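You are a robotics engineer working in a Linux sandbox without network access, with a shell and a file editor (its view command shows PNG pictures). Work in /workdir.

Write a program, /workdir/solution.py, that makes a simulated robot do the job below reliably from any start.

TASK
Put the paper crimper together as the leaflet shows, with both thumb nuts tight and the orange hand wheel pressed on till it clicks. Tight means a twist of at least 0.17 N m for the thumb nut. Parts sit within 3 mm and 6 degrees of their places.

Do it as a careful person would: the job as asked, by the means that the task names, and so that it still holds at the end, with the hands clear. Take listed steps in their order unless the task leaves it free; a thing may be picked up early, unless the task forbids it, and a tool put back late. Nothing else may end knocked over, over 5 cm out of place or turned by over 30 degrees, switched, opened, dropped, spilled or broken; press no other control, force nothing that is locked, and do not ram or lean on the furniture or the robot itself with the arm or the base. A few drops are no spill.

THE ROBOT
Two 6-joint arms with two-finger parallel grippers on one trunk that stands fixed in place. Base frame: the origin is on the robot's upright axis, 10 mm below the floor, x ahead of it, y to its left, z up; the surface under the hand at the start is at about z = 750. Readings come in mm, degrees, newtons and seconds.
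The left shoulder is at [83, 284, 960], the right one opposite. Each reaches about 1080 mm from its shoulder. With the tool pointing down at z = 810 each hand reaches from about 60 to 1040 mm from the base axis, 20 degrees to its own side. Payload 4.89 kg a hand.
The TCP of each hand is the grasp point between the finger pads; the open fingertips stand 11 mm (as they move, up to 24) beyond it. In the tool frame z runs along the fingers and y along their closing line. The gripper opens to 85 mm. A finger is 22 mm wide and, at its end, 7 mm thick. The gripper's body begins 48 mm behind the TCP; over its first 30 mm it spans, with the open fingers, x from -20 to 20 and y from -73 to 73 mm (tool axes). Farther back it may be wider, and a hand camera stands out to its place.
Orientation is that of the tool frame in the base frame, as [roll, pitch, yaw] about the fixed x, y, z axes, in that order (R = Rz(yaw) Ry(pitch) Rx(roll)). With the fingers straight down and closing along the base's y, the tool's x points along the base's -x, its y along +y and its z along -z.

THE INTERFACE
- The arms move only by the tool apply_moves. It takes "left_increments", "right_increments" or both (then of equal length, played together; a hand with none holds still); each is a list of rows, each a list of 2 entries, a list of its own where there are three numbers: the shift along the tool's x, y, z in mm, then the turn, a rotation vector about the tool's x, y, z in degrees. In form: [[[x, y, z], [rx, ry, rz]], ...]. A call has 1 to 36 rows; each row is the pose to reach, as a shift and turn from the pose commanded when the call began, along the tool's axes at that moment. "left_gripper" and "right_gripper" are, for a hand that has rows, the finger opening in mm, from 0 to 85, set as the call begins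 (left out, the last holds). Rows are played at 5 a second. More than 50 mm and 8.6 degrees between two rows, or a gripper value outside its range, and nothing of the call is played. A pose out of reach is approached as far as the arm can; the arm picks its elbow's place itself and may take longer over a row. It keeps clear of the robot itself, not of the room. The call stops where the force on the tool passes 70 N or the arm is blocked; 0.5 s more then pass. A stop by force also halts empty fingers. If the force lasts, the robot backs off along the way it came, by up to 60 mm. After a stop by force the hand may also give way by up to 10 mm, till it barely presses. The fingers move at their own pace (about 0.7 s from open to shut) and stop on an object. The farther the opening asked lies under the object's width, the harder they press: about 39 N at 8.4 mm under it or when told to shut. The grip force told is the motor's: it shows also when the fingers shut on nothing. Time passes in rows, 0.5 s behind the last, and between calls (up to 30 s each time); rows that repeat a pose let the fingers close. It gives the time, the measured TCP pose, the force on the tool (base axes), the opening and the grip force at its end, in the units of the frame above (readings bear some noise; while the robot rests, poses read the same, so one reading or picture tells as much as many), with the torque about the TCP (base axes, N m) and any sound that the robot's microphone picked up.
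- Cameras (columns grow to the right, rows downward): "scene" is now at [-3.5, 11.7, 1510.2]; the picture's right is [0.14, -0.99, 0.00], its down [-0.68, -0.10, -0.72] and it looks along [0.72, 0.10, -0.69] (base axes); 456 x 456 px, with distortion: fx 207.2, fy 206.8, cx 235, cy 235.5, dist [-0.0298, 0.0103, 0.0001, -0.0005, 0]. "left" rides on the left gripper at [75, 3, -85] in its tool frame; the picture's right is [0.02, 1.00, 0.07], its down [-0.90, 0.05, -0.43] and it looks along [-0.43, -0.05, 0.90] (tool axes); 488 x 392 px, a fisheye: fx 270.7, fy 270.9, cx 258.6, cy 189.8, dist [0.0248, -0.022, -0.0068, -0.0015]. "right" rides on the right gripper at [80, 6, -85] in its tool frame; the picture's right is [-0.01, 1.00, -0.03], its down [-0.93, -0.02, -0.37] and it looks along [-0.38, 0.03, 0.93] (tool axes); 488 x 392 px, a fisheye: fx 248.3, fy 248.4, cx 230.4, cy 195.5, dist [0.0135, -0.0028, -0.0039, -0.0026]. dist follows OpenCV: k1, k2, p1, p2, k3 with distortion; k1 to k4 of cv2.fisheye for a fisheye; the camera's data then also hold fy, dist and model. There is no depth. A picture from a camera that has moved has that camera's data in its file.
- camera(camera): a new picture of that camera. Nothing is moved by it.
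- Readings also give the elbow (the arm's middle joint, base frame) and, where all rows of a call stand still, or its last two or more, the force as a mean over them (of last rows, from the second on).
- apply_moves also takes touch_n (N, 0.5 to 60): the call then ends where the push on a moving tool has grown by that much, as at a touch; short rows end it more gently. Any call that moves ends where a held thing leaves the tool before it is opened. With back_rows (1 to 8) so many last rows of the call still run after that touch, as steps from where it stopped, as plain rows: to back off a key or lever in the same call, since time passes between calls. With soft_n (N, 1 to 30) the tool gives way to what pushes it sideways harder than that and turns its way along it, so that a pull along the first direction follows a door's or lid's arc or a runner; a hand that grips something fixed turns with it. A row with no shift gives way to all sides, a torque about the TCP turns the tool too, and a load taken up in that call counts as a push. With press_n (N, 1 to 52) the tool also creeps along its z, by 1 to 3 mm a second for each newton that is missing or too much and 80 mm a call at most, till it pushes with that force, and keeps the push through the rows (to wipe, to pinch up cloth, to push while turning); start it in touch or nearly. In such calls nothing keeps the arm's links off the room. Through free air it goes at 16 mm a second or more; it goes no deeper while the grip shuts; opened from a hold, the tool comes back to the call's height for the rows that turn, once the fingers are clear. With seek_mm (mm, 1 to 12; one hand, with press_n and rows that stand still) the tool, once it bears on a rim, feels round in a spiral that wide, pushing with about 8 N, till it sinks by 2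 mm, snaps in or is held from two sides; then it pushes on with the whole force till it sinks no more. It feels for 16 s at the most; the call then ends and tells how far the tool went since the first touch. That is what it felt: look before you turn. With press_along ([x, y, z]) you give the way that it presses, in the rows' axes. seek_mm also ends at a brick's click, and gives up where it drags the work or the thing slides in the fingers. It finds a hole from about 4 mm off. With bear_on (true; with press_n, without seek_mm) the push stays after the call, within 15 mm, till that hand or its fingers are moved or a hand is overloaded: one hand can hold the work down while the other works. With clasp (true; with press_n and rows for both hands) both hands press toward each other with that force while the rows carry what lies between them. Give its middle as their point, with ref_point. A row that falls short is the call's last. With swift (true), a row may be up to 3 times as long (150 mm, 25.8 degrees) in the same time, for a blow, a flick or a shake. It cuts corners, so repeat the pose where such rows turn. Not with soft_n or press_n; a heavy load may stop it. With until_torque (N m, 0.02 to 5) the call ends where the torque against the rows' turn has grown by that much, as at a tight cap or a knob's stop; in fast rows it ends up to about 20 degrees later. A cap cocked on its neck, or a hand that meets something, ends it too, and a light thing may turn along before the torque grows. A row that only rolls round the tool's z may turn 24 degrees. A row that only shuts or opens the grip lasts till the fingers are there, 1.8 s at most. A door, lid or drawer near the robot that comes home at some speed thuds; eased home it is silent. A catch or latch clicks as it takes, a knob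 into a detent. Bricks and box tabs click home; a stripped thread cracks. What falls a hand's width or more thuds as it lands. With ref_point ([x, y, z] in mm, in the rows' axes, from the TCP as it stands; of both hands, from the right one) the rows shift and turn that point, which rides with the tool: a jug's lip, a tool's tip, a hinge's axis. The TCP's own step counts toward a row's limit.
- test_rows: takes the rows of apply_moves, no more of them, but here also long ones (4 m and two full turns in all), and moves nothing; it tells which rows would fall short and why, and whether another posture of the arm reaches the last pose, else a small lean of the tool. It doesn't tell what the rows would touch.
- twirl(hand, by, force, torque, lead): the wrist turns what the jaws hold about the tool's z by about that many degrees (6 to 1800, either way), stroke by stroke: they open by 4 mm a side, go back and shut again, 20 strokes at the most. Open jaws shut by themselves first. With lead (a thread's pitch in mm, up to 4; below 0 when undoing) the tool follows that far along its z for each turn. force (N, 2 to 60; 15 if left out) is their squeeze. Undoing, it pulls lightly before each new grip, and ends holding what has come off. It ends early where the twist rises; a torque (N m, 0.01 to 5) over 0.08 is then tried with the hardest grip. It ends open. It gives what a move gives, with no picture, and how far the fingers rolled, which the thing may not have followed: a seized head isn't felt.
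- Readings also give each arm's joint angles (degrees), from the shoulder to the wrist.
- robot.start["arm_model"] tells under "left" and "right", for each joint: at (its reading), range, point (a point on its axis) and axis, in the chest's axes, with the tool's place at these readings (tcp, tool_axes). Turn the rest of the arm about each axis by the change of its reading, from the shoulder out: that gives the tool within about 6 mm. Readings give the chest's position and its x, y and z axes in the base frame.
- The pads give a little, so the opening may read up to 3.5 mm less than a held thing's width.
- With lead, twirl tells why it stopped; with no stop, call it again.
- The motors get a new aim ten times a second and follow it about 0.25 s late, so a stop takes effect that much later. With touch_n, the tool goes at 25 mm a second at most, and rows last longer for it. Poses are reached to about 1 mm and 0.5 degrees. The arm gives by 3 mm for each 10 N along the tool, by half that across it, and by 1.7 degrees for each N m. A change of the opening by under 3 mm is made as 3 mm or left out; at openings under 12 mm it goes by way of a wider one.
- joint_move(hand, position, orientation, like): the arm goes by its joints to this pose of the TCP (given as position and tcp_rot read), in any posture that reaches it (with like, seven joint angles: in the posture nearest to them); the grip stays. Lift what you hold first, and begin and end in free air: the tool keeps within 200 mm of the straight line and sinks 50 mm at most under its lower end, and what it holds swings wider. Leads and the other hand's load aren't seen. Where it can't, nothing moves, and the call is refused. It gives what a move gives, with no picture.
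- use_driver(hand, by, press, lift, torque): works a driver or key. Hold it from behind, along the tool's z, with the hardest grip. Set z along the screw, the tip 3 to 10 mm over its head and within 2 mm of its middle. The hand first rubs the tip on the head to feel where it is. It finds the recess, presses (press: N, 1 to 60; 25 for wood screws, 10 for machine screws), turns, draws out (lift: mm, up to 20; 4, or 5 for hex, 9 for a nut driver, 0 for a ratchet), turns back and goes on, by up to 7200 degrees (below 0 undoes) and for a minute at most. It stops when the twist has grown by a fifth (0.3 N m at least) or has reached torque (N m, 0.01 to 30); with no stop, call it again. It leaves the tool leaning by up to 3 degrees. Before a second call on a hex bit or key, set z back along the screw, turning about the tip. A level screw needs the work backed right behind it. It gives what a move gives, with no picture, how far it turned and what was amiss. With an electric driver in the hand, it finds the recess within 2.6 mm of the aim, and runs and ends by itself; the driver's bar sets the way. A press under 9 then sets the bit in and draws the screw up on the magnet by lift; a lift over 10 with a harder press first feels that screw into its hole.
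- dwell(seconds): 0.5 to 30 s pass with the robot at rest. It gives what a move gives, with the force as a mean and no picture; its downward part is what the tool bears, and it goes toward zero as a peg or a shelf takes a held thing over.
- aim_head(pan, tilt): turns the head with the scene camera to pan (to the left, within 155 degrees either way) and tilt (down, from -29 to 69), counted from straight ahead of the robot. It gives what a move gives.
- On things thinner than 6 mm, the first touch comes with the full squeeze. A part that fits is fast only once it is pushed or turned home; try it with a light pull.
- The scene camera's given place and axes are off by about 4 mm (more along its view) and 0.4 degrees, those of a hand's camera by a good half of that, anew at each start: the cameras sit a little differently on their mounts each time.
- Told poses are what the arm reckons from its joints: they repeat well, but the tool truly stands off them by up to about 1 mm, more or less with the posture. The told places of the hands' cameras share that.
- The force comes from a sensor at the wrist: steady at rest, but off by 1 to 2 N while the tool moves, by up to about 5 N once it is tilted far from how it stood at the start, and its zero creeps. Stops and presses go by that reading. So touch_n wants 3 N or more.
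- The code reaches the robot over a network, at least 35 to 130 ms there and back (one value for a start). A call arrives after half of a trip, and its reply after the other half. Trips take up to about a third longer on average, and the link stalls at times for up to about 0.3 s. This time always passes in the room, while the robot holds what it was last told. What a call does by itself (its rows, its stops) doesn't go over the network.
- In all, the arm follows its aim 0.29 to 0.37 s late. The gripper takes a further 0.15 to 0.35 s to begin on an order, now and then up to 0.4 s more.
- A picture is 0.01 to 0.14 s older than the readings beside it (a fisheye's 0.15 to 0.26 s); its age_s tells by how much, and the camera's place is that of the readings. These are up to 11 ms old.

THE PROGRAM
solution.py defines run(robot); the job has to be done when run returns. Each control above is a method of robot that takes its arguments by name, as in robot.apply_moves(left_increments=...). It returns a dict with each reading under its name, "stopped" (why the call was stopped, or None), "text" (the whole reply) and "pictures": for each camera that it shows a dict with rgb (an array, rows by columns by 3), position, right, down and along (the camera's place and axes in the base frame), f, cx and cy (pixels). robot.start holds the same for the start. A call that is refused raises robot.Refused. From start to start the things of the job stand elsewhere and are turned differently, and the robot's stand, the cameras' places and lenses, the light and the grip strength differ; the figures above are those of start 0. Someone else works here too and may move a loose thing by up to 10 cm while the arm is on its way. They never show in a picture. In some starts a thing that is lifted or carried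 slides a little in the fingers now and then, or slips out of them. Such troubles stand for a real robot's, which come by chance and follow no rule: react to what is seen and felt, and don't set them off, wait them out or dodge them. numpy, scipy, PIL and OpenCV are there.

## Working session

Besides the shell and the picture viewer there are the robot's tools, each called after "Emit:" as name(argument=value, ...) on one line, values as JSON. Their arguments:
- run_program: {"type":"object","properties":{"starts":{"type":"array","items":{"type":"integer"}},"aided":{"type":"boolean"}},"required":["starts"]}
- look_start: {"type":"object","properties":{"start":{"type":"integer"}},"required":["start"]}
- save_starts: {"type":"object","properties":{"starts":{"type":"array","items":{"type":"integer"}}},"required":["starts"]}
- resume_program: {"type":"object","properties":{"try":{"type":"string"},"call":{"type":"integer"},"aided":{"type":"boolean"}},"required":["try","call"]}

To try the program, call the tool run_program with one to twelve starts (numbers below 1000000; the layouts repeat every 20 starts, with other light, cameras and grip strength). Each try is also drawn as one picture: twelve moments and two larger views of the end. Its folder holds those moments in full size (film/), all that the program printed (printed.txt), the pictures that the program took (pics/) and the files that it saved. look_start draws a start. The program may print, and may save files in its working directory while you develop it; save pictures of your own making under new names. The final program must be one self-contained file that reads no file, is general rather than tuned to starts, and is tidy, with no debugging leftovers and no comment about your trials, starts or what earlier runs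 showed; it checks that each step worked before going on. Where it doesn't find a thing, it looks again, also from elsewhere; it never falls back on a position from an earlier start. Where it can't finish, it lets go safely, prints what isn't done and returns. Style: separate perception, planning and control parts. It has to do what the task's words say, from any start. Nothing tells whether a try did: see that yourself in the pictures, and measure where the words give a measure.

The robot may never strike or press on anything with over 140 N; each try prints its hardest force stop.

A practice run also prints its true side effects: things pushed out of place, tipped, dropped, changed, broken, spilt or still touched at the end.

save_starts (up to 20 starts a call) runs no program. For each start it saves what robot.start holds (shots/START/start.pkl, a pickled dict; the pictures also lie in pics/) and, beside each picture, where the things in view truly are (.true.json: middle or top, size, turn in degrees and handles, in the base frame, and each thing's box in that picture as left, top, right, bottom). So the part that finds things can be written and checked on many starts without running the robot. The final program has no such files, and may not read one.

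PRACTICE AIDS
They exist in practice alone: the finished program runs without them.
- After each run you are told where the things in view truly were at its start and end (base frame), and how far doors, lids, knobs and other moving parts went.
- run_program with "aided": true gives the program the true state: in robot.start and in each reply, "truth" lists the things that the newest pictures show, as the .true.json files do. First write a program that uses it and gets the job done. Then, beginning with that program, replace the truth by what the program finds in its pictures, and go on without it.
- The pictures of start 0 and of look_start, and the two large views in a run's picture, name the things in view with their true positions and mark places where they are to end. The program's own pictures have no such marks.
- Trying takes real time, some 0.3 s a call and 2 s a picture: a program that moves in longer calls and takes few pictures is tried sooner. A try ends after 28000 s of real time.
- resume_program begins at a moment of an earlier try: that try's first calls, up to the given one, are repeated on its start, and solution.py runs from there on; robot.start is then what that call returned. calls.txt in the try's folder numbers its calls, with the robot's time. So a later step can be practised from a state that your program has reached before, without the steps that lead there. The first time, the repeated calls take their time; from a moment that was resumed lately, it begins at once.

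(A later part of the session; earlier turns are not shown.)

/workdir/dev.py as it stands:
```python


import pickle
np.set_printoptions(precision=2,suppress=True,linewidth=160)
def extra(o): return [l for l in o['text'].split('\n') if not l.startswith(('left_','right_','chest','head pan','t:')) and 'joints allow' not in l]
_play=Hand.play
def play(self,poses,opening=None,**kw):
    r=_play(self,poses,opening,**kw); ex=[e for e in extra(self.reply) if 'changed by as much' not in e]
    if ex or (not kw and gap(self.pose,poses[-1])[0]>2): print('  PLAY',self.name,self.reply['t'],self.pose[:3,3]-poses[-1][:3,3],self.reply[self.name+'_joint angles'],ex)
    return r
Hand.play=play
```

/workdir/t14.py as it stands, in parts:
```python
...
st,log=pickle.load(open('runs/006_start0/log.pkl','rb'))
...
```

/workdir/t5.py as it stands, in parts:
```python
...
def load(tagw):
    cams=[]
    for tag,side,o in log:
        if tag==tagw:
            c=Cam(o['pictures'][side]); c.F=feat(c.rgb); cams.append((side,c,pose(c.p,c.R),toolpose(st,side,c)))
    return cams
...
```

```bash
cd /workdir && ls && wc -l src/* dev.py x_collect.py && cat src/00_head.py src/10_kit.py
```

```text
base.py
cal0.pkl
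cam.py
dev.py
mont.py
pics
runs
shots
solution.py
src
start0
t1.py
t1.txt
t10.py
t11.py
t12.py
t13.py
t14.py
t2.py
t3.py
t4.py
t5.py
t6.py
t7.py
t8.py
t9.py
v
x_collect.py
xb.py
  223 src/00_head.py
   86 src/10_kit.py
  227 src/20_vision.py
  116 src/50_control.py
   11 dev.py
   34 x_collect.py
  697 total
"""Assembles the paper crimper with a two-armed robot.

Parts of this file: geometry, the kit's shapes, perception, planning, control, and the job.
Lengths are in mm, angles in degrees, forces in N. A pose is a 4 x 4 matrix.
"""
import functools
import itertools
import math

import cv2
import numpy as np
from scipy import ndimage
from scipy.spatial.transform import Rotation


# ======================================================================================
# Geometry
# ======================================================================================

X, Y, Z = np.eye(3)


def unit(v):
    v = np.asarray(v, float)
    return v / (np.linalg.norm(v, axis=-1, keepdims=True) + 1e-12)


def turn(vector):
    """The rotation matrix of a rotation vector."""
    return cv2.Rodrigues(np.radians(np.asarray(vector, float)))[0]


def turn_vector(matrix):
    return Rotation.from_matrix(matrix).as_rotvec(degrees=True)


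def pose(place=(0, 0, 0), axes=np.eye(3)):
    result = np.eye(4)
    result[:3, :3], result[:3, 3] = axes, place
    return result


def spin(vector):
    return pose(axes=turn(vector))


def inverse(p):
    return pose(-p[:3, :3].T @ p[:3, 3], p[:3, :3].T)


def carry(p, points):
    return np.asarray(points, float) @ p[:3, :3].T + p[:3, 3]


def moved(p, shift=(0, 0, 0), vector=(0, 0, 0)):
    """The pose shifted, and turned about its own origin, along the outer frame's axes."""
    return pose(p[:3, 3] + shift, turn(vector) @ p[:3, :3])


def gap(a, b):
    """The distance and the angle between two poses."""
    return (float(np.linalg.norm(a[:3, 3] - b[:3, 3])),
            float(np.linalg.norm(turn_vector(a[:3, :3].T @ b[:3, :3]))))


def angle_between(a, b):
    return math.degrees(math.acos(float(np.clip(unit(a) @ unit(b), -1, 1))))


def heading(v):
    return math.degrees(math.atan2(v[1], v[0]))


def wrap(angle):
    return (angle + 180) % 360 - 180


def spaced(lo, hi, step):
    """The middles of equal pieces of a span."""
    count = max(1, math.ceil((hi - lo) / step - 0.013))
    return lo + (np.arange(count) + 0.5) * (hi - lo) / count


class Box:
    """A block along the axes, its edges rounded by a small radius (one for all, or one for each direction)."""

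    def __init__(self, xs, ys, zs, rounding=0.0):
        self.lo, self.hi = np.sort(np.array([xs, ys, zs], float)).T
        self.rounding = np.ones(3) * rounding

    def scaled(self, k):
        return Box(*zip(self.lo * k, self.hi * k), self.rounding * k)

    def distance(self, points):
        """How far points lie outside (below zero: inside)."""
        return np.maximum(self.lo - points, points - self.hi).max(-1)

    def span(self, eye, rays):
        """Where rays enter and leave, in ray lengths."""
        rays = np.where(np.abs(rays) < 1e-9, 1e-9, rays)
        a, b = (self.lo - eye) / rays, (self.hi - eye) / rays
        return np.minimum(a, b).max(-1), np.maximum(a, b).min(-1)

    def edges(self, step):
        """For each edge: points, their direction, and their offset from the rounding's axis."""
        for axis in range(3):
            i, j = (axis + 1) % 3, (axis + 2) % 3
            along = spaced(self.lo[axis], self.hi[axis], step)
            for a, b in itertools.product((-1, 1), repeat=2):
                out = a * np.eye(3)[i] + b * np.eye(3)[j]
                rows = np.tile([np.where(out > 0, self.hi, self.lo), np.eye(3)[axis], out * self.rounding[axis]],
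                               (len(along), 1, 1))
                rows[:, 0, axis] = along
                yield rows


class Rod:
    """A cylinder along one of the axes."""

    def __init__(self, axis, through, radius, ends):
        self.axis, self.radius = axis, radius
        self.through = np.array(through, float)
        self.ends = np.sort(np.array(ends, float))
        self.lo = self.through - radius * (1 - axis) + axis * self.ends[0]
        self.hi = self.through + radius * (1 - axis) + axis * self.ends[1]

    def scaled(self, k):
        return Rod(self.axis, self.through * k, self.radius * k, self.ends * k)

    def distance(self, points):
        along = points @ self.axis
        across = np.linalg.norm((points - self.through) * (1 - self.axis), axis=-1)
        return np.maximum(across - self.radius, np.maximum(self.ends[0] - along, along - self.ends[1]))

    def span(self, eye, rays):
        start, way = (eye - self.through) * (1 - self.axis), rays * (1 - self.axis)
        a, b = (way * way).sum(-1) + 1e-12, way @ start
        root = np.sqrt(np.maximum(b * b - a * (start @ start - self.radius ** 2), 0))
        along = rays @ self.axis
        along = np.where(np.abs(along) < 1e-9, 1e-9, along)
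        first, last = ((end - eye @ self.axis) / along for end in self.ends)
        return (np.maximum((-b - root) / a, np.minimum(first, last)),
                np.minimum((-b + root) / a, np.maximum(first, last)))

    def edges(self, step):
        u, v = np.roll(self.axis, 1), np.roll(self.axis, 2)
        angles = spaced(0, 2 * np.pi, min(step / self.radius, 0.4))[:, None]
        ring = np.cos(angles) * u + np.sin(angles) * v
        for end in self.ends:
            points = self.through + self.axis * end + self.radius * ring
            yield np.stack([points, np.cross(self.axis, ring), 0 * ring], 1)

    def lines(self, directions, step):
        """Lines along the mantle, in these directions from the axis."""
        along = spaced(*self.ends, step)[:, None] * self.axis
        for direction in directions:
            yield np.stack([self.through + self.radius * direction + along, 0 * along + self.axis, 0 * along], 1)

    def outline(self, eye, step):
        to_eye = (eye - self.through) * (1 - self.axis)
        cos = min(self.radius / (np.linalg.norm(to_eye) + 1e-9), 1.0)
        side = np.cross(self.axis, unit(to_eye)) * math.sqrt(1 - cos * cos)
        return self.lines([unit(to_eye) * cos + side, unit(to_eye) * cos - side], step)


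class Shape:
    """Boxes and rods joined, less some bores, with points along the edges that result."""

    def __init__(self, solids, bores=(), step=1.5):
        self.solids, self.bores, self.step = list(solids), list(bores), step
        self.lo = np.min([s.lo for s in self.solids], 0)
        self.hi = np.max([s.hi for s in self.solids], 0)
        self.reach = float(np.linalg.norm(np.maximum(-self.lo, self.hi)))

    def scaled(self, k):
        return Shape([s.scaled(k) for s in self.solids], [b.scaled(k) for b in self.bores], self.step * k)

    def distance(self, points):
        return np.min([s.distance(points) for s in self.solids], 0)

    def contains(self, points):
        inside = self.distance(points) < 0
        for bore in self.bores:
            inside &= bore.distance(points) > 0
        return inside

    def creases(self):
        """Those edges of the solids and bores at which the whole shape has a corner."""
        pieces = [e for s in self.solids + self.bores for e in s.edges(self.step)]
        for bore in self.bores:
            pieces += bore.lines([np.roll(bore.axis, 1), -np.roll(bore.axis, 1)], self.step)
        rows = np.vstack(pieces)
        u = unit(np.cross(rows[:, 1], [0.31, 0.53, 0.79]))
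        v = np.cross(rows[:, 1], u)
        filled = np.mean([self.contains(rows[:, 0] + 0.1 * (math.cos(a) * u + math.sin(a) * v))
                          for a in spaced(0, 2 * np.pi, np.pi / 8)], 0)
        return rows[np.abs(np.abs(filled - 0.5) - 0.25) < 0.14]

    def edges(self, eye):
        """Points on the edges and outlines as this eye sees them, their directions, and which are in sight."""
        outlines = [line for s in self.solids if isinstance(s, Rod) for line in s.outline(eye, self.step)]
        corners, ways, bulges = np.vstack([self.creases] + outlines).transpose(1, 0, 2)
        diagonal = unit(bulges)
        grazing = unit(np.cross(ways, corners - eye))
        match = (grazing * diagonal).sum(1, keepdims=True)
        shown = np.where(np.abs(match) > math.sqrt(0.5), grazing * np.sign(match), diagonal)
        points = corners - bulges + shown * np.abs(bulges).max(1, keepdims=True)
        return points, ways, ~self.hides(eye, corners)

    def hides(self, eye, points, beyond=1.0):
        """Whether the lines of sight, followed to so many times the points' distance, pass through the shape."""
        rays = points - eye
        holes = [b.span(eye, rays) for b in self.bores]
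        through = np.zeros(points.shape[:-1])
        for solid in self.solids:
            a, b = solid.span(eye, rays)
            a, b = np.maximum(a, 0), np.minimum(b, beyond)
            length = np.maximum(b - a, 0)
            for c, d in holes:
                length -= np.maximum(np.minimum(b, d) - np.maximum(a, c), 0)
            through += length
        return through * np.linalg.norm(rays, axis=-1) > 0.2


# ======================================================================================
# The kit and the gripper
#
# The kit's sizes are nominal ones; its common scale is measured at the start. The frame's
# x runs along the rollers toward the hand wheel, its y away from the feed plate, and its
# origin lies on the board under the rollers' middle. A part's origin is its middle, and
# its axes are the frame's once it is in place (the wheel's z points away from its hub).
# ======================================================================================

SIDES = (-1, 1)
POST_X, POST_Y, POST_TOP, STUD_TOP = 60.0, 18.0, 80.0, 99.5
PEDESTAL_Y, PEDESTAL_TOP, PIN_TOP = -47.0, 46.0, 51.0
LOWER_AXIS, UPPER_AXIS = 40.0, 64.0
SHORT_END, LONG_END = 70.5, 86.0
BOARD_THICKNESS = 12.0


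def frame_shape():
    solids = [Box((-74.8, 74.8), (-67.8, 39.8), (2.2, 10.4)),
              Box((-22.2, 22.2), (-56.2, -38.0), (10.4, PEDESTAL_TOP), (3.5, 3.5, 2.5))]
    for side in SIDES:
        xs = (side * 54.7, side * 65.8)
        solids += [Box(xs, (s * 11.1, s * 24.9), (7, POST_TOP), 1.2) for s in SIDES]
        solids += [Box(xs, (-POST_Y, POST_Y), (7, 25.5)),
                   Rod(Z, (side * POST_X, -side * POST_Y, 0), 3, (POST_TOP, STUD_TOP - 1)),
                   Rod(Z, (side * 14, PEDESTAL_Y, 0), 2.3, (PEDESTAL_TOP, PIN_TOP - 1))]
    return Shape(solids, step=2.5)


def board_shape():
    return Shape([Box((-330, 330), (-160, 160), (-BOARD_THICKNESS, 0))], step=8)


def bearing_shape(height, grooves):
    zs = (-height / 2, height / 2)
    cheeks = [Box((side * 6.5, side * 9.5), (-15, 15), zs) for side in SIDES]
    return Shape([Box((-6.5, 6.5), (-10.7, 10.7), zs)] + cheeks,
                 [Rod(X, (0, 0, side * height / 2), 4.2, (-9.5, 9.5)) for side in grooves], step=1.4)


def roller_shape(end):
    return Shape([Rod(X, (0, 0, 0), 11.4, (-33.3, 33.3)), Rod(X, (0, 0, 0), 5.8, (-50, 50)),
                  Rod(X, (0, 0, 0), 3.8, (-SHORT_END, end))], step=2)


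def bridge_shape():
    return Shape([Box((-72, 72), (-26, 26), (-4, 4), (0, 0, 4))],
                 [Rod(Z, (side * POST_X, -side * POST_Y, 0), 3.5, (-4, 4)) for side in SIDES], step=2.5)


def plate_shape():
    lips = [Box((side * 33.3, side * 36), (-17, 17), (0.5, 5.5)) for side in SIDES]
    return Shape([Box((-36, 36), (-17, 17), (-5.5, 0.5))] + lips,
                 [Rod(Z, (side * 14, 0, 0), 2.7, (-5.5, 0.5)) for side in SIDES], step=1.8)


def nut_shape():
    return Shape([Rod(Z, (0, 0, 0), 12.35, (-3, 7)), Rod(Z, (0, 0, 0), 7, (-7, -3))],
                 [Rod(Z, (0, 0, 0), 2.8, (-7, 7))], step=1.4)


def wheel_shape():
    return Shape([Rod(Z, (0, 0, 0), 21, (-4, 10)), Rod(Z, (0, 0, 0), 9, (-10, -4))],
                 [Rod(Z, (0, 0, 0), 4, (-10, 4))], step=1.8)


def tip_reach(opening):
    """How far the fingertips stand beyond the TCP: they swing forward as they close."""
    return math.sqrt(57.1 ** 2 - (opening / 2 - 4.9) ** 2) - 32.9


CAMERA_HOUSING = Shape([Box((58, 106), (-24, 24), (-120, -79))], step=6)


def gripper_shape(opening):
    half, tip = opening / 2, tip_reach(opening)
    solids = [Box((-20, 20), (-73, 73), (-102, -60)), Box((-20, 20), (-22, 22), (-60, -48)),
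              Rod(Z, (0, 0, 0), 40, (-260, -102)), Box((-56, -20), (-20, 20), (-120, -83))]
    for s in SIDES:
        solids += [Box((-11, 11), (s * half, s * (half + 7)), (tip - 42, tip)),
                   Box((-9, 9), (s * (half + 7), s * (half + 13.5)), (tip - 42, tip - 6)),
                   Box((-14, 14), (s * half, s * (half + 32)), (tip - 58, tip - 42)),
                   Box((-19.5, 19.5), (s * half * 0.6, s * min(half + 48, 75)), (-61, tip - 58))]
    return Shape(solids, step=4)
```

```bash
cd /workdir && cat src/20_vision.py src/50_control.py dev.py x_collect.py
```

```text
# ======================================================================================
# Perception: pictures, and fitting shapes to their edges
# ======================================================================================

EDGE_WAYS = 8


def told_camera(picture):
    u, _, vt = np.linalg.svd(np.array([picture["right"], picture["down"], picture["along"]], float).T)
    return pose(picture["position"], u @ vt)


def sample(image, pixels, mode=cv2.INTER_LINEAR):
    """The image's values at a table (or a list) of pixel places."""
    table = np.float32(pixels if pixels.ndim == 3 else pixels[None])
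    values = cv2.remap(image, table[..., 0], table[..., 1], mode, borderMode=cv2.BORDER_REPLICATE)
    return values if pixels.ndim == 3 else values[0]


class Picture:
    """A picture with its lens."""

    def __init__(self, data):
        self.rgb = np.asarray(data["rgb"], np.uint8)
        self.focal = np.array([data["f"], data.get("fy", data["f"])], float)
        self.centre = np.array([data["cx"], data["cy"]], float)
        self.dist = np.array(data.get("dist", [0] * 5), float)
        self.fisheye = data.get("model") == "fisheye"

    def project(self, points):
        """Pixel places of points given in the camera's axes."""
        radius = np.hypot(points[..., 0], points[..., 1]) + 1e-9
        bent = np.arctan2(radius, points[..., 2])
        terms = self.dist
        if not self.fisheye:
            bent, terms = np.tan(np.minimum(bent, 1.3)), self.dist[[0, 1, 4]]
        bent = bent * np.polyval([*terms[::-1], 1], bent * bent)
        return points[..., :2] * (bent / radius)[..., None] * self.focal + self.centre

    def covers(self, pixels):
        inside = ((pixels > 4) & (pixels < np.array(self.rgb.shape[1::-1]) - 5)).all(-1)
        return inside & (np.linalg.norm((pixels - self.centre) / self.focal, axis=-1) < 0.98)

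    def smooth(self):
        """The picture lightly blurred, with its colours stressed against its brightness."""
        image = self.rgb.astype(np.float32) / 255
        grey = (image @ np.float32([0.3, 0.55, 0.15]))[..., None]
        return cv2.GaussianBlur(grey + 1.5 * (image - grey), (0, 0), 0.7)

    def edge_maps(self):
        """For each of some directions, how clearly an edge with that normal passes near each pixel (0 to 255)."""
        level = cv2.blur(self.smooth.mean(2), (7, 7)) + 0.05
        du, dv = (cv2.Sobel(self.smooth, -1, *order) / 8 for order in ((1, 0), (0, 1)))
        slopes = [np.linalg.norm(du * math.cos(a) + dv * math.sin(a), axis=2) / level
                  for a in np.arange(EDGE_WAYS) * np.pi / EDGE_WAYS]
        maps = []
        for i, slope in enumerate(slopes):
            across = slopes[i - EDGE_WAYS // 2]
            clear = np.maximum(slope - 1.5 * across - 0.015, 0) / (slope + 0.06)
            maps.append(cv2.GaussianBlur(clear, (0, 0), 0.9))
        return np.uint8(np.array(maps) * 255)

    def find_edges(self, pixels, normals, radius):
        """How far along each normal the likeliest edge lies, and how clear it is (0 to 1)."""
        steps = np.arange(-radius - 1, radius + 1.01, 0.5)
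        line = pixels[:, None] + steps[None, :, None] * normals[:, None]
        sideways = (normals[:, ::-1] * (-1, 1))[:, None]
        profile = sum(sample(self.smooth, line + k * sideways, cv2.INTER_CUBIC) for k in (-1, 0, 1)) / 3
        level = np.abs(profile.mean((1, 2)))[:, None] + 0.05
        slope = np.linalg.norm(profile[:, 2:] - profile[:, :-2], axis=2) / level
        before, here, after, steps = slope[:, :-2], slope[:, 1:-1], slope[:, 2:], steps[2:-2]
        merit = ((here > before) & (here >= after)) * np.sqrt(here) * np.exp(-(steps / radius) ** 2)
        best = np.arange(len(merit)), merit.argmax(1)
        clarity = (merit[best] > 0) * np.clip((here[best] - 0.03) / 0.12, 0, 1)
        bend = np.minimum(before[best] - 2 * here[best] + after[best], -1e-9)
        return np.where(clarity > 0, steps[best[1]] + (before[best] - after[best]) / (4 * bend), 0), clarity


class View:
    """A picture, the pose that it was taken from, and the (shape, pose) of things known to block the sight."""

    def __init__(self, picture, camera, blockers=()):
        self.picture, self.camera, self.blockers = picture, camera, list(blockers)
        self.eye = camera[:3, 3]

    def project(self, points):
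        return self.picture.project((points - self.eye) @ self.camera[:3, :3])

    def shows(self, points):
        seen = self.picture.covers(self.project(points))
        for shape, place in self.blockers:
            back = inverse(place)
            seen &= ~shape.hides(carry(back, self.eye), carry(back, points))
        return seen

    def past(self, blockers):
        return View(self.picture, self.camera, self.blockers + list(blockers))

    def relative_to(self, origin):
        back = inverse(origin)
        return View(self.picture, back @ self.camera, [(shape, back @ place) for shape, place in self.blockers])

    def slopes(self, points):
        """How many pixels each point's image moves for a millimetre along each axis."""
        return (self.project(points[..., None, :] + 0.01 * np.eye(3)) - self.project(points)[..., None, :]) * 100


class Outline:
    """Where a view should show the edges of a shape at a pose."""

    def __init__(self, view, shape, place):
        self.view, self.shape, self.place = view, shape, place
        points, ways, facing = shape.edges(carry(inverse(place), view.eye))
        points, ways = carry(place, points[facing]), ways[facing] @ place[:3, :3].T
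        seen = view.shows(points)
        self.share = float(seen.mean()) if len(seen) else 0.0
        self.points, self.ways = points[seen], ways[seen]
        self.pixels = view.project(self.points)
        along = view.project(self.points + 0.1 * self.ways) - self.pixels
        self.normals = unit(along)[:, ::-1] * (1, -1)
        self.lengths = np.linalg.norm(np.cross(self.ways, unit(self.points - view.eye)), axis=1)

    def __len__(self):
        return len(self.points)

    def measure(self, radius):
        """For each point: pixels moved across its edge per mm along each axis, pixels to go, and a weight."""
        offsets, clarity = self.view.picture.find_edges(self.pixels, self.normals, radius)
        return np.einsum("nij,nj->ni", self.view.slopes(self.points), self.normals), offsets, clarity * self.lengths


def rigid_columns(points, slopes, origin):
    """How edge offsets change with a shift along, and a turn about, the axes of a pose."""
    axes = origin[:3, :3]
    return np.hstack([slopes @ axes, np.radians(np.cross(points - origin[:3, 3], slopes)) @ axes])


def robust_step(columns, offsets, weights, radius, so_far, spread):
    """The change of parameters that best explains the offsets, stray edges aside, within a prior spread."""
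    prior = 1 / np.square(spread)
    step = np.zeros(len(prior))
    for width in (1.0, 0.7, 0.5, 0.4, 0.4):
        trust = weights / (1 + ((offsets - columns @ step) / (width * radius)) ** 2) ** 2
        step = np.linalg.solve(columns.T @ (columns * trust[:, None]) + np.diag(prior),
                               columns.T @ (trust * offsets) - prior * so_far)
    return step


def refine(shape, views, start, spread, radii=(4, 3, 2, 2, 1.5)):
    """The pose near the start whose edges fit the views; spread is the likely shift and turn along each axis."""
    place, total = start, np.zeros(6)
    for radius in radii:
        outlines = [o for o in (Outline(view, shape, place) for view in views) if len(o)]
        if not outlines:
            break
        slopes, offsets, weights = (np.concatenate(c) for c in zip(*(o.measure(radius) for o in outlines)))
        columns = rigid_columns(np.vstack([o.points for o in outlines]), slopes, pose(place[:3, 3]))
        step = robust_step(columns, offsets, weights, radius, total, spread)
        place, total = moved(place, step[:3], step[3:]), total + step
    return place


def edge_support(shape, views, place):
    """The share of a shape's edges that the views show where they should be."""
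    found = expected = 0.0
    for view in views:
        outline = Outline(view, shape, place)
        if len(outline):
            offsets, clarity = view.picture.find_edges(outline.pixels, outline.normals, 2)
            found += (np.sqrt(clarity) * np.exp(-(offsets / 1.2) ** 2)) @ outline.lengths
            expected += outline.lengths.sum()
    return found / max(expected, 20)


class Calibration:
    """The frame's pose, the kit's scale, each camera's mount error and each arm's offset, fitted together."""

    def __init__(self, frame, scale):
        self.frame, self.scale = frame, scale
        self.mounts, self.offsets = np.zeros((2, 6)), np.zeros((2, 3))
        self.views, self.touches = [], {}

    def mount_error(self, arm):
        return pose(self.mounts[arm, :3], turn(self.mounts[arm, 3:]))

    def corrected(self, arm, view):
        return View(view.picture, moved(view.camera @ self.mount_error(arm), self.offsets[arm]), view.blockers)

    def fit(self, radii):
        """Uses views (arm, uncorrected view) and touches (arm: told height of the pedestal's top)."""
        spread = np.r_[[30] * 4, 0.05, np.tile([2, 2, 2, 0.3, 0.3, 0.3], 2), [0.7] * 6]
        for radius in radii:
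            shape = frame_shape().scaled(self.scale)
            rows = [self._edge_rows(arm, self.corrected(arm, view), shape, radius) for arm, view in self.views]
            rows += [self._touch_row(arm, height) for arm, height in self.touches.items()]
            so_far = np.r_[np.zeros(5), self.mounts.ravel(), self.offsets.ravel()]
            step = robust_step(*(np.concatenate(c) for c in zip(*rows)), radius, so_far, spread)
            self.frame = moved(self.frame, step[:3], step[3] * Z)
            self.scale *= 1 + step[4]
            self.mounts += step[5:17].reshape(2, 6)
            self.offsets += step[17:].reshape(2, 3)

    def supports(self):
        shape = frame_shape().scaled(self.scale)
        return [edge_support(shape, [self.corrected(arm, view)], self.frame) for arm, view in self.views]

    def _edge_rows(self, arm, view, shape, radius):
        outline = Outline(view, shape, self.frame)
        columns = np.zeros((len(outline), 23))
        if not len(outline):
            return columns, np.zeros(0), np.zeros(0)
        slopes, offsets, weights = outline.measure(radius)
        columns[:, :4] = rigid_columns(outline.points, slopes, pose(self.frame[:3, 3]))[:, [0, 1, 2, 5]]
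        columns[:, 4] = (slopes * (outline.points - self.frame[:3, 3])).sum(1)
        columns[:, 5 + 6 * arm:11 + 6 * arm] = -rigid_columns(outline.points, slopes, view.camera)
        columns[:, 17 + 3 * arm:20 + 3 * arm] = -slopes
        return columns, offsets, weights

    def _touch_row(self, arm, height):
        columns = np.zeros((1, 23))
        columns[0, [2, 4, 19 + 3 * arm]] = 1, PEDESTAL_TOP * self.scale, -1
        miss = height + self.offsets[arm, 2] - self.frame[2, 3] - PEDESTAL_TOP * self.scale
        return 0.1 * columns, np.array([0.1 * miss]), np.array([3e5])


# ======================================================================================
# Control: one hand's moves and senses
# ======================================================================================

ARMS = ("left", "right")
DOWN = np.diag([-1.0, 1.0, -1.0])
WIDE_OPEN = 85.0


class Setback(Exception):
    """A step did not work out."""


def pointing(yaw, tilt=0.0):
    """Tool axes: fingers down, tilted toward the camera's side, and the whole turned about the upright."""
    return turn(yaw * Z) @ turn(tilt * Y) @ DOWN


def lean_and_yaw(axes):
    """Tool axes as a turn about the upright followed by a lean (a level rotation vector)."""
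    lean = unit(np.cross(-Z, axes[:, 2])) * angle_between(-Z, axes[:, 2])
    return lean, heading((turn(-lean) @ axes @ DOWN)[:, 0])


class Hand:
    def __init__(self, robot, arm):
        self.robot, self.arm, self.name = robot, arm, ARMS[arm]
        self.side = 1 if self.name == "left" else -1
        self.shoulder = np.array(robot.start["arm_model"][self.name]["point"][0]) + robot.start["chest position"]
        self.offset, self.mount_error = np.zeros(3), np.eye(4)
        self.reply = robot.start
        self.mount = inverse(self.pose) @ told_camera(robot.start["pictures"][self.name])

    @property
    def pose(self):
        axes = Rotation.from_euler("xyz", self.reply[self.name + "_tcp_rot"], degrees=True).as_matrix()
        return pose(self.offset + self.reply[self.name + "_position"], axes)

    @property
    def opening(self):
        return float(np.clip(self.reply[self.name + "_grip_width"], 0, WIDE_OPEN))

    @property
    def force(self):
        return np.array(self.reply[self.name + "_wrist_force"], float)

    def wrist_turn(self, tool):
        """How far the wrist stands from the middle of its range at this pose."""
        return wrap(lean_and_yaw(tool[:3, :3])[1] - heading(tool[:3, 3] - self.shoulder))

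    def way(self, start, goal, step):
        """Poses along a straight line, the wrist turning by way of the middle of its range."""
        (lean0, yaw0), (lean1, yaw1) = lean_and_yaw(start[:3, :3]), lean_and_yaw(goal[:3, :3])
        swing = self.wrist_turn(goal) - self.wrist_turn(start)
        swing += wrap(yaw1 - yaw0 - swing)
        angle = math.hypot(swing, np.linalg.norm(lean1 - lean0))
        count = max(1, math.ceil(gap(start, goal)[0] / step), math.ceil(angle / 7))
        return [pose(start[:3, 3] + t * (goal[:3, 3] - start[:3, 3]),
                     turn(lean0 + t * (lean1 - lean0)) @ pointing(yaw0 + t * swing))
                for t in np.arange(1, count + 1) / count]

    def rows(self, poses):
        back = inverse(self.pose)
        return [[(back @ p)[:3, 3].tolist(), turn_vector((back @ p)[:3, :3]).tolist()] for p in poses]

    def play(self, poses, opening=None, **options):
        """Goes through the poses. Tells whether the robot stopped on the way."""
        for first in range(0, len(poses), 30):
            batch = poses[first:first + 30]
            arguments = {self.name + "_increments": self.rows(self.way(self.pose, batch[0], 48)[:-1] + batch)}
            if opening is not None:
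                arguments[self.name + "_gripper"] = float(np.clip(opening, 0, WIDE_OPEN))
            self.reply = self.robot.apply_moves(**arguments, **options)
            if self.reply["stopped"]:
                return True
        return False

    def go(self, *goals, step=40.0, rest=1, opening=None):
        """Moves through free air, by straight lines from goal to goal."""
        poses = [self.pose]
        for goal in goals:
            poses += self.way(poses[-1], goal, step) + [goal]
        stopped = self.play(poses[1:] + [goals[-1]] * (rest - 1), opening)
        distance, angle = gap(self.pose, goals[-1])
        if stopped or distance > 8 or angle > 4:
            raise Setback(f"the {self.name} hand fell short by {distance:.0f} mm and {angle:.0f} degrees")

    def settle(self, goal):
        """Moves a short way, and makes up for what the arm falls short by."""
        for _ in range(3):
            distance, angle = gap(self.pose, goal)
            if distance < 0.2 and angle < 0.15:
                break
            self.go(goal, step=10, rest=2)

    def feel(self, shift, force, step=2.0):
        """Moves until the push grows by that force. Tells whether it did."""
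        return self.play(self.way(self.pose, moved(self.pose, shift), step), touch_n=force)

    def grip(self, opening):
        self.play([self.pose], opening)
        self.rest()

    def rest(self):
        self.reply = self.robot.dwell(seconds=0.5)

    def aiming(self, target, distance, axes):
        """The tool pose with these axes whose camera looks at the target from that far."""
        return pose(target - axes @ carry(self.mount, distance * Z), axes)

    def look(self):
        data = self.robot.camera(camera=self.name)["pictures"][self.name]
        camera = moved(told_camera(data) @ self.mount_error, self.offset)
        return View(Picture(data), camera, [(gripper_shape(self.opening), self.pose)])


import pickle
np.set_printoptions(precision=2,suppress=True,linewidth=160)
def extra(o): return [l for l in o['text'].split('\n') if not l.startswith(('left_','right_','chest','head pan','t:')) and 'joints allow' not in l]
_play=Hand.play
def play(self,poses,opening=None,**kw):
    r=_play(self,poses,opening,**kw); ex=[e for e in extra(self.reply) if 'changed by as much' not in e]
    if ex or (not kw and gap(self.pose,poses[-1])[0]>2): print('  PLAY',self.name,self.reply['t'],self.pose[:3,3]-poses[-1][:3,3],self.reply[self.name+'_joint angles'],ex)
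    return r
Hand.play=play
import pickle
np.set_printoptions(precision=2,suppress=True,linewidth=160)
def run(robot):
    D=dict(start={k:v for k,v in robot.start.items() if k!='pictures'},views=[]); truth={}
    cam=robot.camera
    def note(o):
        for t in o.get('truth',[]): truth[(t['name'],tuple(np.round(np.array(t['centre'])/8)))]=t
    note(robot.start)
    hands=[Hand(robot,0),Hand(robot,1)]
    park=lambda h:h.go(pose(F[:3,3]+(-100,h.side*320,290),DOWN),opening=85)
    def snap(h,tag):
        o=robot.camera(camera=h.name); note(o); d=o['pictures'][h.name]
        D['views'].append(dict(tag=tag,arm=h.arm,data=d,tool=h.pose,w=h.opening,truth=o['truth']))
        return View(Picture(d),told_camera(d),[(gripper_shape(h.opening),h.pose)])
    robot.aim_head(pan=0,tilt=50); o=robot.camera(camera='scene'); D['scene']=o['pictures']['scene']; note(o)
    t=[t for t in truth.values() if t['name']=='crimper frame'][0]; k=t['size'][0]/150
    F=pose(t['centre'],turn(Z*t['yaw']))@pose((0,14*k,-49.75*k))
    cal=Calibration(F,k)
    for h in hands: park(h)
    for h in hands:
        y0=heading(F[:3,1])
        for yaw,tilt,d in[(-80,-20,225),(-80,15,210),(0,20,210),(0,-25,230),(80,-20,225),(80,15,210)]:
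            h.go(h.aiming(carry(F,(0,-10,45)),d,pointing(y0+yaw*h.side,tilt)),rest=3); cal.views.append((h.arm,snap(h,'cal')))
        cal.fit((6,4,3,2,2))
        top=carry(cal.frame,np.array([0,PEDESTAL_Y,PEDESTAL_TOP])*cal.scale)
        h.go(pose(top+100*Z,pointing(y0)),opening=0); h.go(pose(top+30*Z,pointing(y0)),rest=2)
        h.feel(-12*Z,4,1); h.play([moved(h.pose,-Z)]*2); cal.touches[h.arm]=h.pose[2,3]-tip_reach(0); print('touch',cal.touches[h.arm]-top[2],h.force)
        h.go(pose(top+150*Z,pointing(y0)),opening=None)
        for x,y,tilt in[(70,50,15),(70,-125,0),(240,-125,15),(240,50,0)]:
            h.go(h.aiming(carry(F,(-x*h.side,y,0)),300,pointing(y0,tilt)),rest=3,opening=85); snap(h,'survey')
        park(h)
    cal.fit((2,2,1.5)); print(cal.frame[:3,3],cal.scale,cal.mounts,cal.offsets,np.array(cal.supports()))
    D['cal']=dict(frame=cal.frame,scale=cal.scale,mounts=cal.mounts,offsets=cal.offsets,touches=cal.touches); D['truth']=list(truth.values())
    pickle.dump(D,open('log.pkl','wb'))
```

```bash
cd /workdir && cat t14.py; cat cam.py mont.py; ls runs; python3 -c "
import pickle
D=pickle.load(open('runs/010_start3/log.pkl','rb'))
for t in D['truth']: print(t)
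print(D['cal'])
print(D['start'].keys())
"
```

```text
exec(open('src/00_head.py').read())
from cam import *
st,log=pickle.load(open('runs/006_start0/log.pkl','rb'))
ims=[]
for j,(tag,side,o) in enumerate([l for l in log if l[0]=='hand']):
    if j in(5,6): continue
    c=Cam(o['pictures'][side]); u=X if j%4==0 else Y; ppm=2
    a,b=np.meshgrid(np.arange(-130*ppm,130*ppm)/ppm,np.arange(-220*ppm,40*ppm)/ppm)
    m=c.proj(carry(o['other'],a[...,None]*u+b[...,None]*Z)).astype(np.float32)
    im=(255*(cv2.remap(c.rgb,m[...,0],m[...,1],cv2.INTER_CUBIC)/255.)**.6).astype(np.uint8)
    for g in range(10,260,20): im[::5,g*ppm]=(0,255,0) if g!=130 else (255,0,0)
    for g in range(0,260,20): im[g*ppm,::5]=(0,255,0) if g!=220 else (255,0,0)
    ims.append(im)
grid(ims,3,'v/a.png')
for s in range(0,20,2):
    st=pickle.load(open(f'shots/{s}/start.pkl','rb'))
    r=[]
    for side in('left','right'):
        T=pose(st[side+'_position'],Rotation.from_euler('xyz',st[side+'_tcp_rot'],degrees=True).as_matrix()); c=Cam(st['pictures'][side]); M=inverse(T)@pose(c.p,c.R)
        r+=[M[:3,3].round(0),M[:3,2].round(2),c.f[0],c.rgb.shape[:2]]
    print(*r)
import numpy as np, cv2, pickle
class Cam:
    def __init__(s,pic):
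        s.rgb=pic['rgb']; s.p=np.array(pic['position'],float)
        M=np.array([pic['right'],pic['down'],pic['along']],float).T
        u,_,vt=np.linalg.svd(M); s.R=u@vt
        s.f=np.array([pic['f'],pic.get('fy',pic['f'])]); s.c=np.array([pic['cx'],pic['cy']]); s.k=pic['dist']
    def proj(s,P):
        q=(np.asarray(P,float)-s.p)@s.R
        r=np.hypot(q[...,0],q[...,1])+1e-12; th=np.arctan2(r,q[...,2]); t2=th*th; k=s.k
        d=th*(1+t2*(k[0]+t2*(k[1]+t2*(k[2]+t2*k[3]))))
        return q[...,:2]*(d/r)[...,None]*s.f+s.c
    def ray(s,uv):
        m=(np.asarray(uv,float)-s.c)/s.f; d=np.linalg.norm(m,axis=-1)+1e-12; th=d.copy(); k=s.k
        for _ in range(8):
            t2=th*th; th=d/(1+t2*(k[0]+t2*(k[1]+t2*(k[2]+t2*k[3]))))
        q=np.concatenate([m*(np.sin(th)/d)[...,None],np.cos(th)[...,None]],-1)
        return q@s.R.T
    def basis(s,C):
        z=np.array(C,float)-s.p; z/=np.linalg.norm(z); x=-s.R[:,0]; x=x-z*(x@z); x/=np.linalg.norm(x); return x,np.cross(z,x),z
    def crop(s,C,w,h,ppm,gain=None):
        x,y,z=s.basis(C)
        u,v=np.meshgrid((np.arange(int(w*ppm))-w*ppm/2)/ppm,(np.arange(int(h*ppm))-h*ppm/2)/ppm)
        m=s.proj(np.array(C)+u[...,None]*x+v[...,None]*y).astype(np.float32)
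        im=cv2.remap(s.rgb,m[...,0],m[...,1],cv2.INTER_CUBIC)
        if gain: im=(255*(im/255.)**gain).astype(np.uint8)
        return im
def grid(ims,cols,out):
    H=max(i.shape[0] for i in ims);W=max(i.shape[1] for i in ims)
    ims=[np.pad(i,((0,H-i.shape[0]),(0,W-i.shape[1]),(0,0))) for i in ims]
    while len(ims)%cols: ims.append(ims[0]*0)
    cv2.imwrite(out,np.vstack([np.hstack(ims[i:i+cols]) for i in range(0,len(ims),cols)])[...,::-1])
import sys,cv2,numpy as np
# mont.py out scale cols rot files...
out,sc,cols,rot=sys.argv[1],float(sys.argv[2]),int(sys.argv[3]),int(sys.argv[4])
ims=[cv2.imread(f) for f in sys.argv[5:]]
ims=[cv2.resize(i[::-1,::-1] if rot else i,None,fx=sc,fy=sc,interpolation=cv2.INTER_CUBIC) for i in ims]
H=max(i.shape[0] for i in ims);W=max(i.shape[1] for i in ims)
ims=[np.pad(i,((0,H-i.shape[0]),(0,W-i.shape[1]),(0,0))) for i in ims]
while len(ims)%cols: ims.append(ims[0]*0)
cv2.imwrite(out,np.vstack([np.hstack(ims[i:i+cols]) for i in range(0,len(ims),cols)]))
002_start0
003_start0
004_start0
005_start0
006_start0
007_start0
007_start1
008_start0
009_start0
009_start1
010_start1
010_start11
010_start14
010_start16
010_start19
010_start2
010_start3
010_start5
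010_start6
010_start7
010_start8
010_start9
{'name': 'brass bearing', 'centre': [506.0, 146.0, 763.0], 'size': [18.0, 29.0, 13.0], 'yaw': -69.0, 'tilt': 0, 'foot_top_z': [757.0, 770.0]}
{'name': 'brass bearing', 'centre': [406.0, -49.0, 763.0], 'size': [18.0, 29.0, 13.0], 'yaw': 159.0, 'tilt': 0, 'foot_top_z': [757.0, 770.0]}
{'name': 'white bearing', 'centre': [669.0, 4.0, 768.0], 'size': [18.0, 29.0, 23.0], 'yaw': -128.0, 'tilt': 0, 'foot_top_z': [757.0, 780.0]}
{'name': 'white bearing', 'centre': [465.0, -109.0, 768.0], 'size': [18.0, 29.0, 23.0], 'yaw': 88.0, 'tilt': 0, 'foot_top_z': [757.0, 780.0]}
{'name': 'black bearing', 'centre': [647.0, -170.0, 764.0], 'size': [18.0, 29.0, 15.0], 'yaw': -143.0, 'tilt': 0, 'foot_top_z': [757.0, 772.0]}
{'name': 'black bearing', 'centre': [389.0, 103.0, 760.0], 'size': [18.0, 29.0, 15.0], 'yaw': 112.0, 'tilt': 31, 'foot_top_z': [745.0, 775.0]}
{'name': 'long roller', 'centre': [595.0, 104.0, 772.0], 'size': [22.0, 22.0, 151.0], 'yaw': -3.0, 'tilt': 90, 'foot_top_z': [759.0, 785.0]}
{'name': 'short roller', 'centre': [663.0, 109.0, 768.0], 'size': [22.0, 22.0, 136.0], 'yaw': -150.0, 'tilt': 90, 'foot_top_z': [755.0, 780.0]}
{'name': 'crimper bridge', 'centre': [618.0, -325.0, 766.0], 'size': [139.0, 50.0, 8.0], 'yaw': -132.0, 'tilt': 4, 'foot_top_z': [757.0, 775.0]}
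{'name': 'feed plate', 'centre': [549.0, -291.0, 769.0], 'size': [69.0, 33.0, 11.0], 'yaw': -96.0, 'tilt': 0, 'foot_top_z': [763.0, 774.0]}
{'name': 'hand wheel', 'centre': [409.0, -201.0, 766.0], 'size': [40.0, 40.0, 19.0], 'yaw': -172.0, 'tilt': 0, 'foot_top_z': [757.0, 776.0]}
{'name': 'thumb nut', 'centre': [472.0, -299.0, 763.0], 'size': [24.0, 24.0, 13.0], 'yaw': -46.0, 'tilt': 0, 'foot_top_z': [757.0, 770.0]}
{'name': 'thumb nut', 'centre': [461.0, -376.0, 763.0], 'size': [24.0, 24.0, 13.0], 'yaw': 4.0, 'tilt': 0, 'foot_top_z': [757.0, 770.0]}
{'name': 'crimper frame', 'centre': [568.0, -109.0, 805.0], 'size': [144.0, 104.0, 96.0], 'yaw': -93.0, 'tilt': 0, 'foot_top_z': [757.0, 852.0]}
{'name': 'blue project board', 'centre': [543.0, -108.0, 759.0], 'size': [636.0, 308.0, 28.0], 'yaw': -93.0, 'tilt': 0, 'foot_top_z': [745.0, 773.0]}
{'name': 'leaflet', 'centre': [854.0, -104.0, 878.0], 'size': [420.0, 193.0, 265.0], 'yaw': -105.0, 'tilt': 0, 'foot_top_z': [745.0, 1010.0]}
{'frame': array([[-4.67456139e-02,  9.98906826e-01,  0.00000000e+00,
         5.81244307e+02],
       [-9.98906826e-01, -4.67456139e-02,  0.00000000e+00,
        -1.09112591e+02],
       [ 0.00000000e+00,  0.00000000e+00,  1.00000000e+00,
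         7.57139723e+02],
       [ 0.00000000e+00,  0.00000000e+00,  0.00000000e+00,
         1.00000000e+00]]), 'scale': np.float64(0.9493295817970114), 'mounts': array([[ 1.33129671e+00,  1.34060182e+00, -7.38066579e-01,
         2.24177622e-01,  1.17359775e-01,  2.94924870e-02],
       [-4.56325828e-03,  8.17675077e-01, -3.53380698e+00,
         1.91894536e-03,  3.54286983e-01, -1.05949726e-01]]), 'offsets': array([[ 0.09879222, -0.18610454,  0.00166181],
       [-0.09877922,  0.1861042 , -0.00172067]]), 'touches': {0: np.float64(800.8106336825589), 1: np.float64(800.8106336825589)}}
dict_keys(['stopped', 'text', 't', 'left_position', 'left_tcp_rot', 'left_wrist_force', 'left_moment', 'left_grip_width', 'left_finger_force', 'left_joint angles', 'left_elbow', 'right_position', 'right_tcp_rot', 'right_wrist_force', 'right_moment', 'right_grip_width', 'right_finger_force', 'right_joint angles', 'right_elbow', 'chest position', 'chest axes', 'head pan, tilt', 'truth', 'arm_model'])
```

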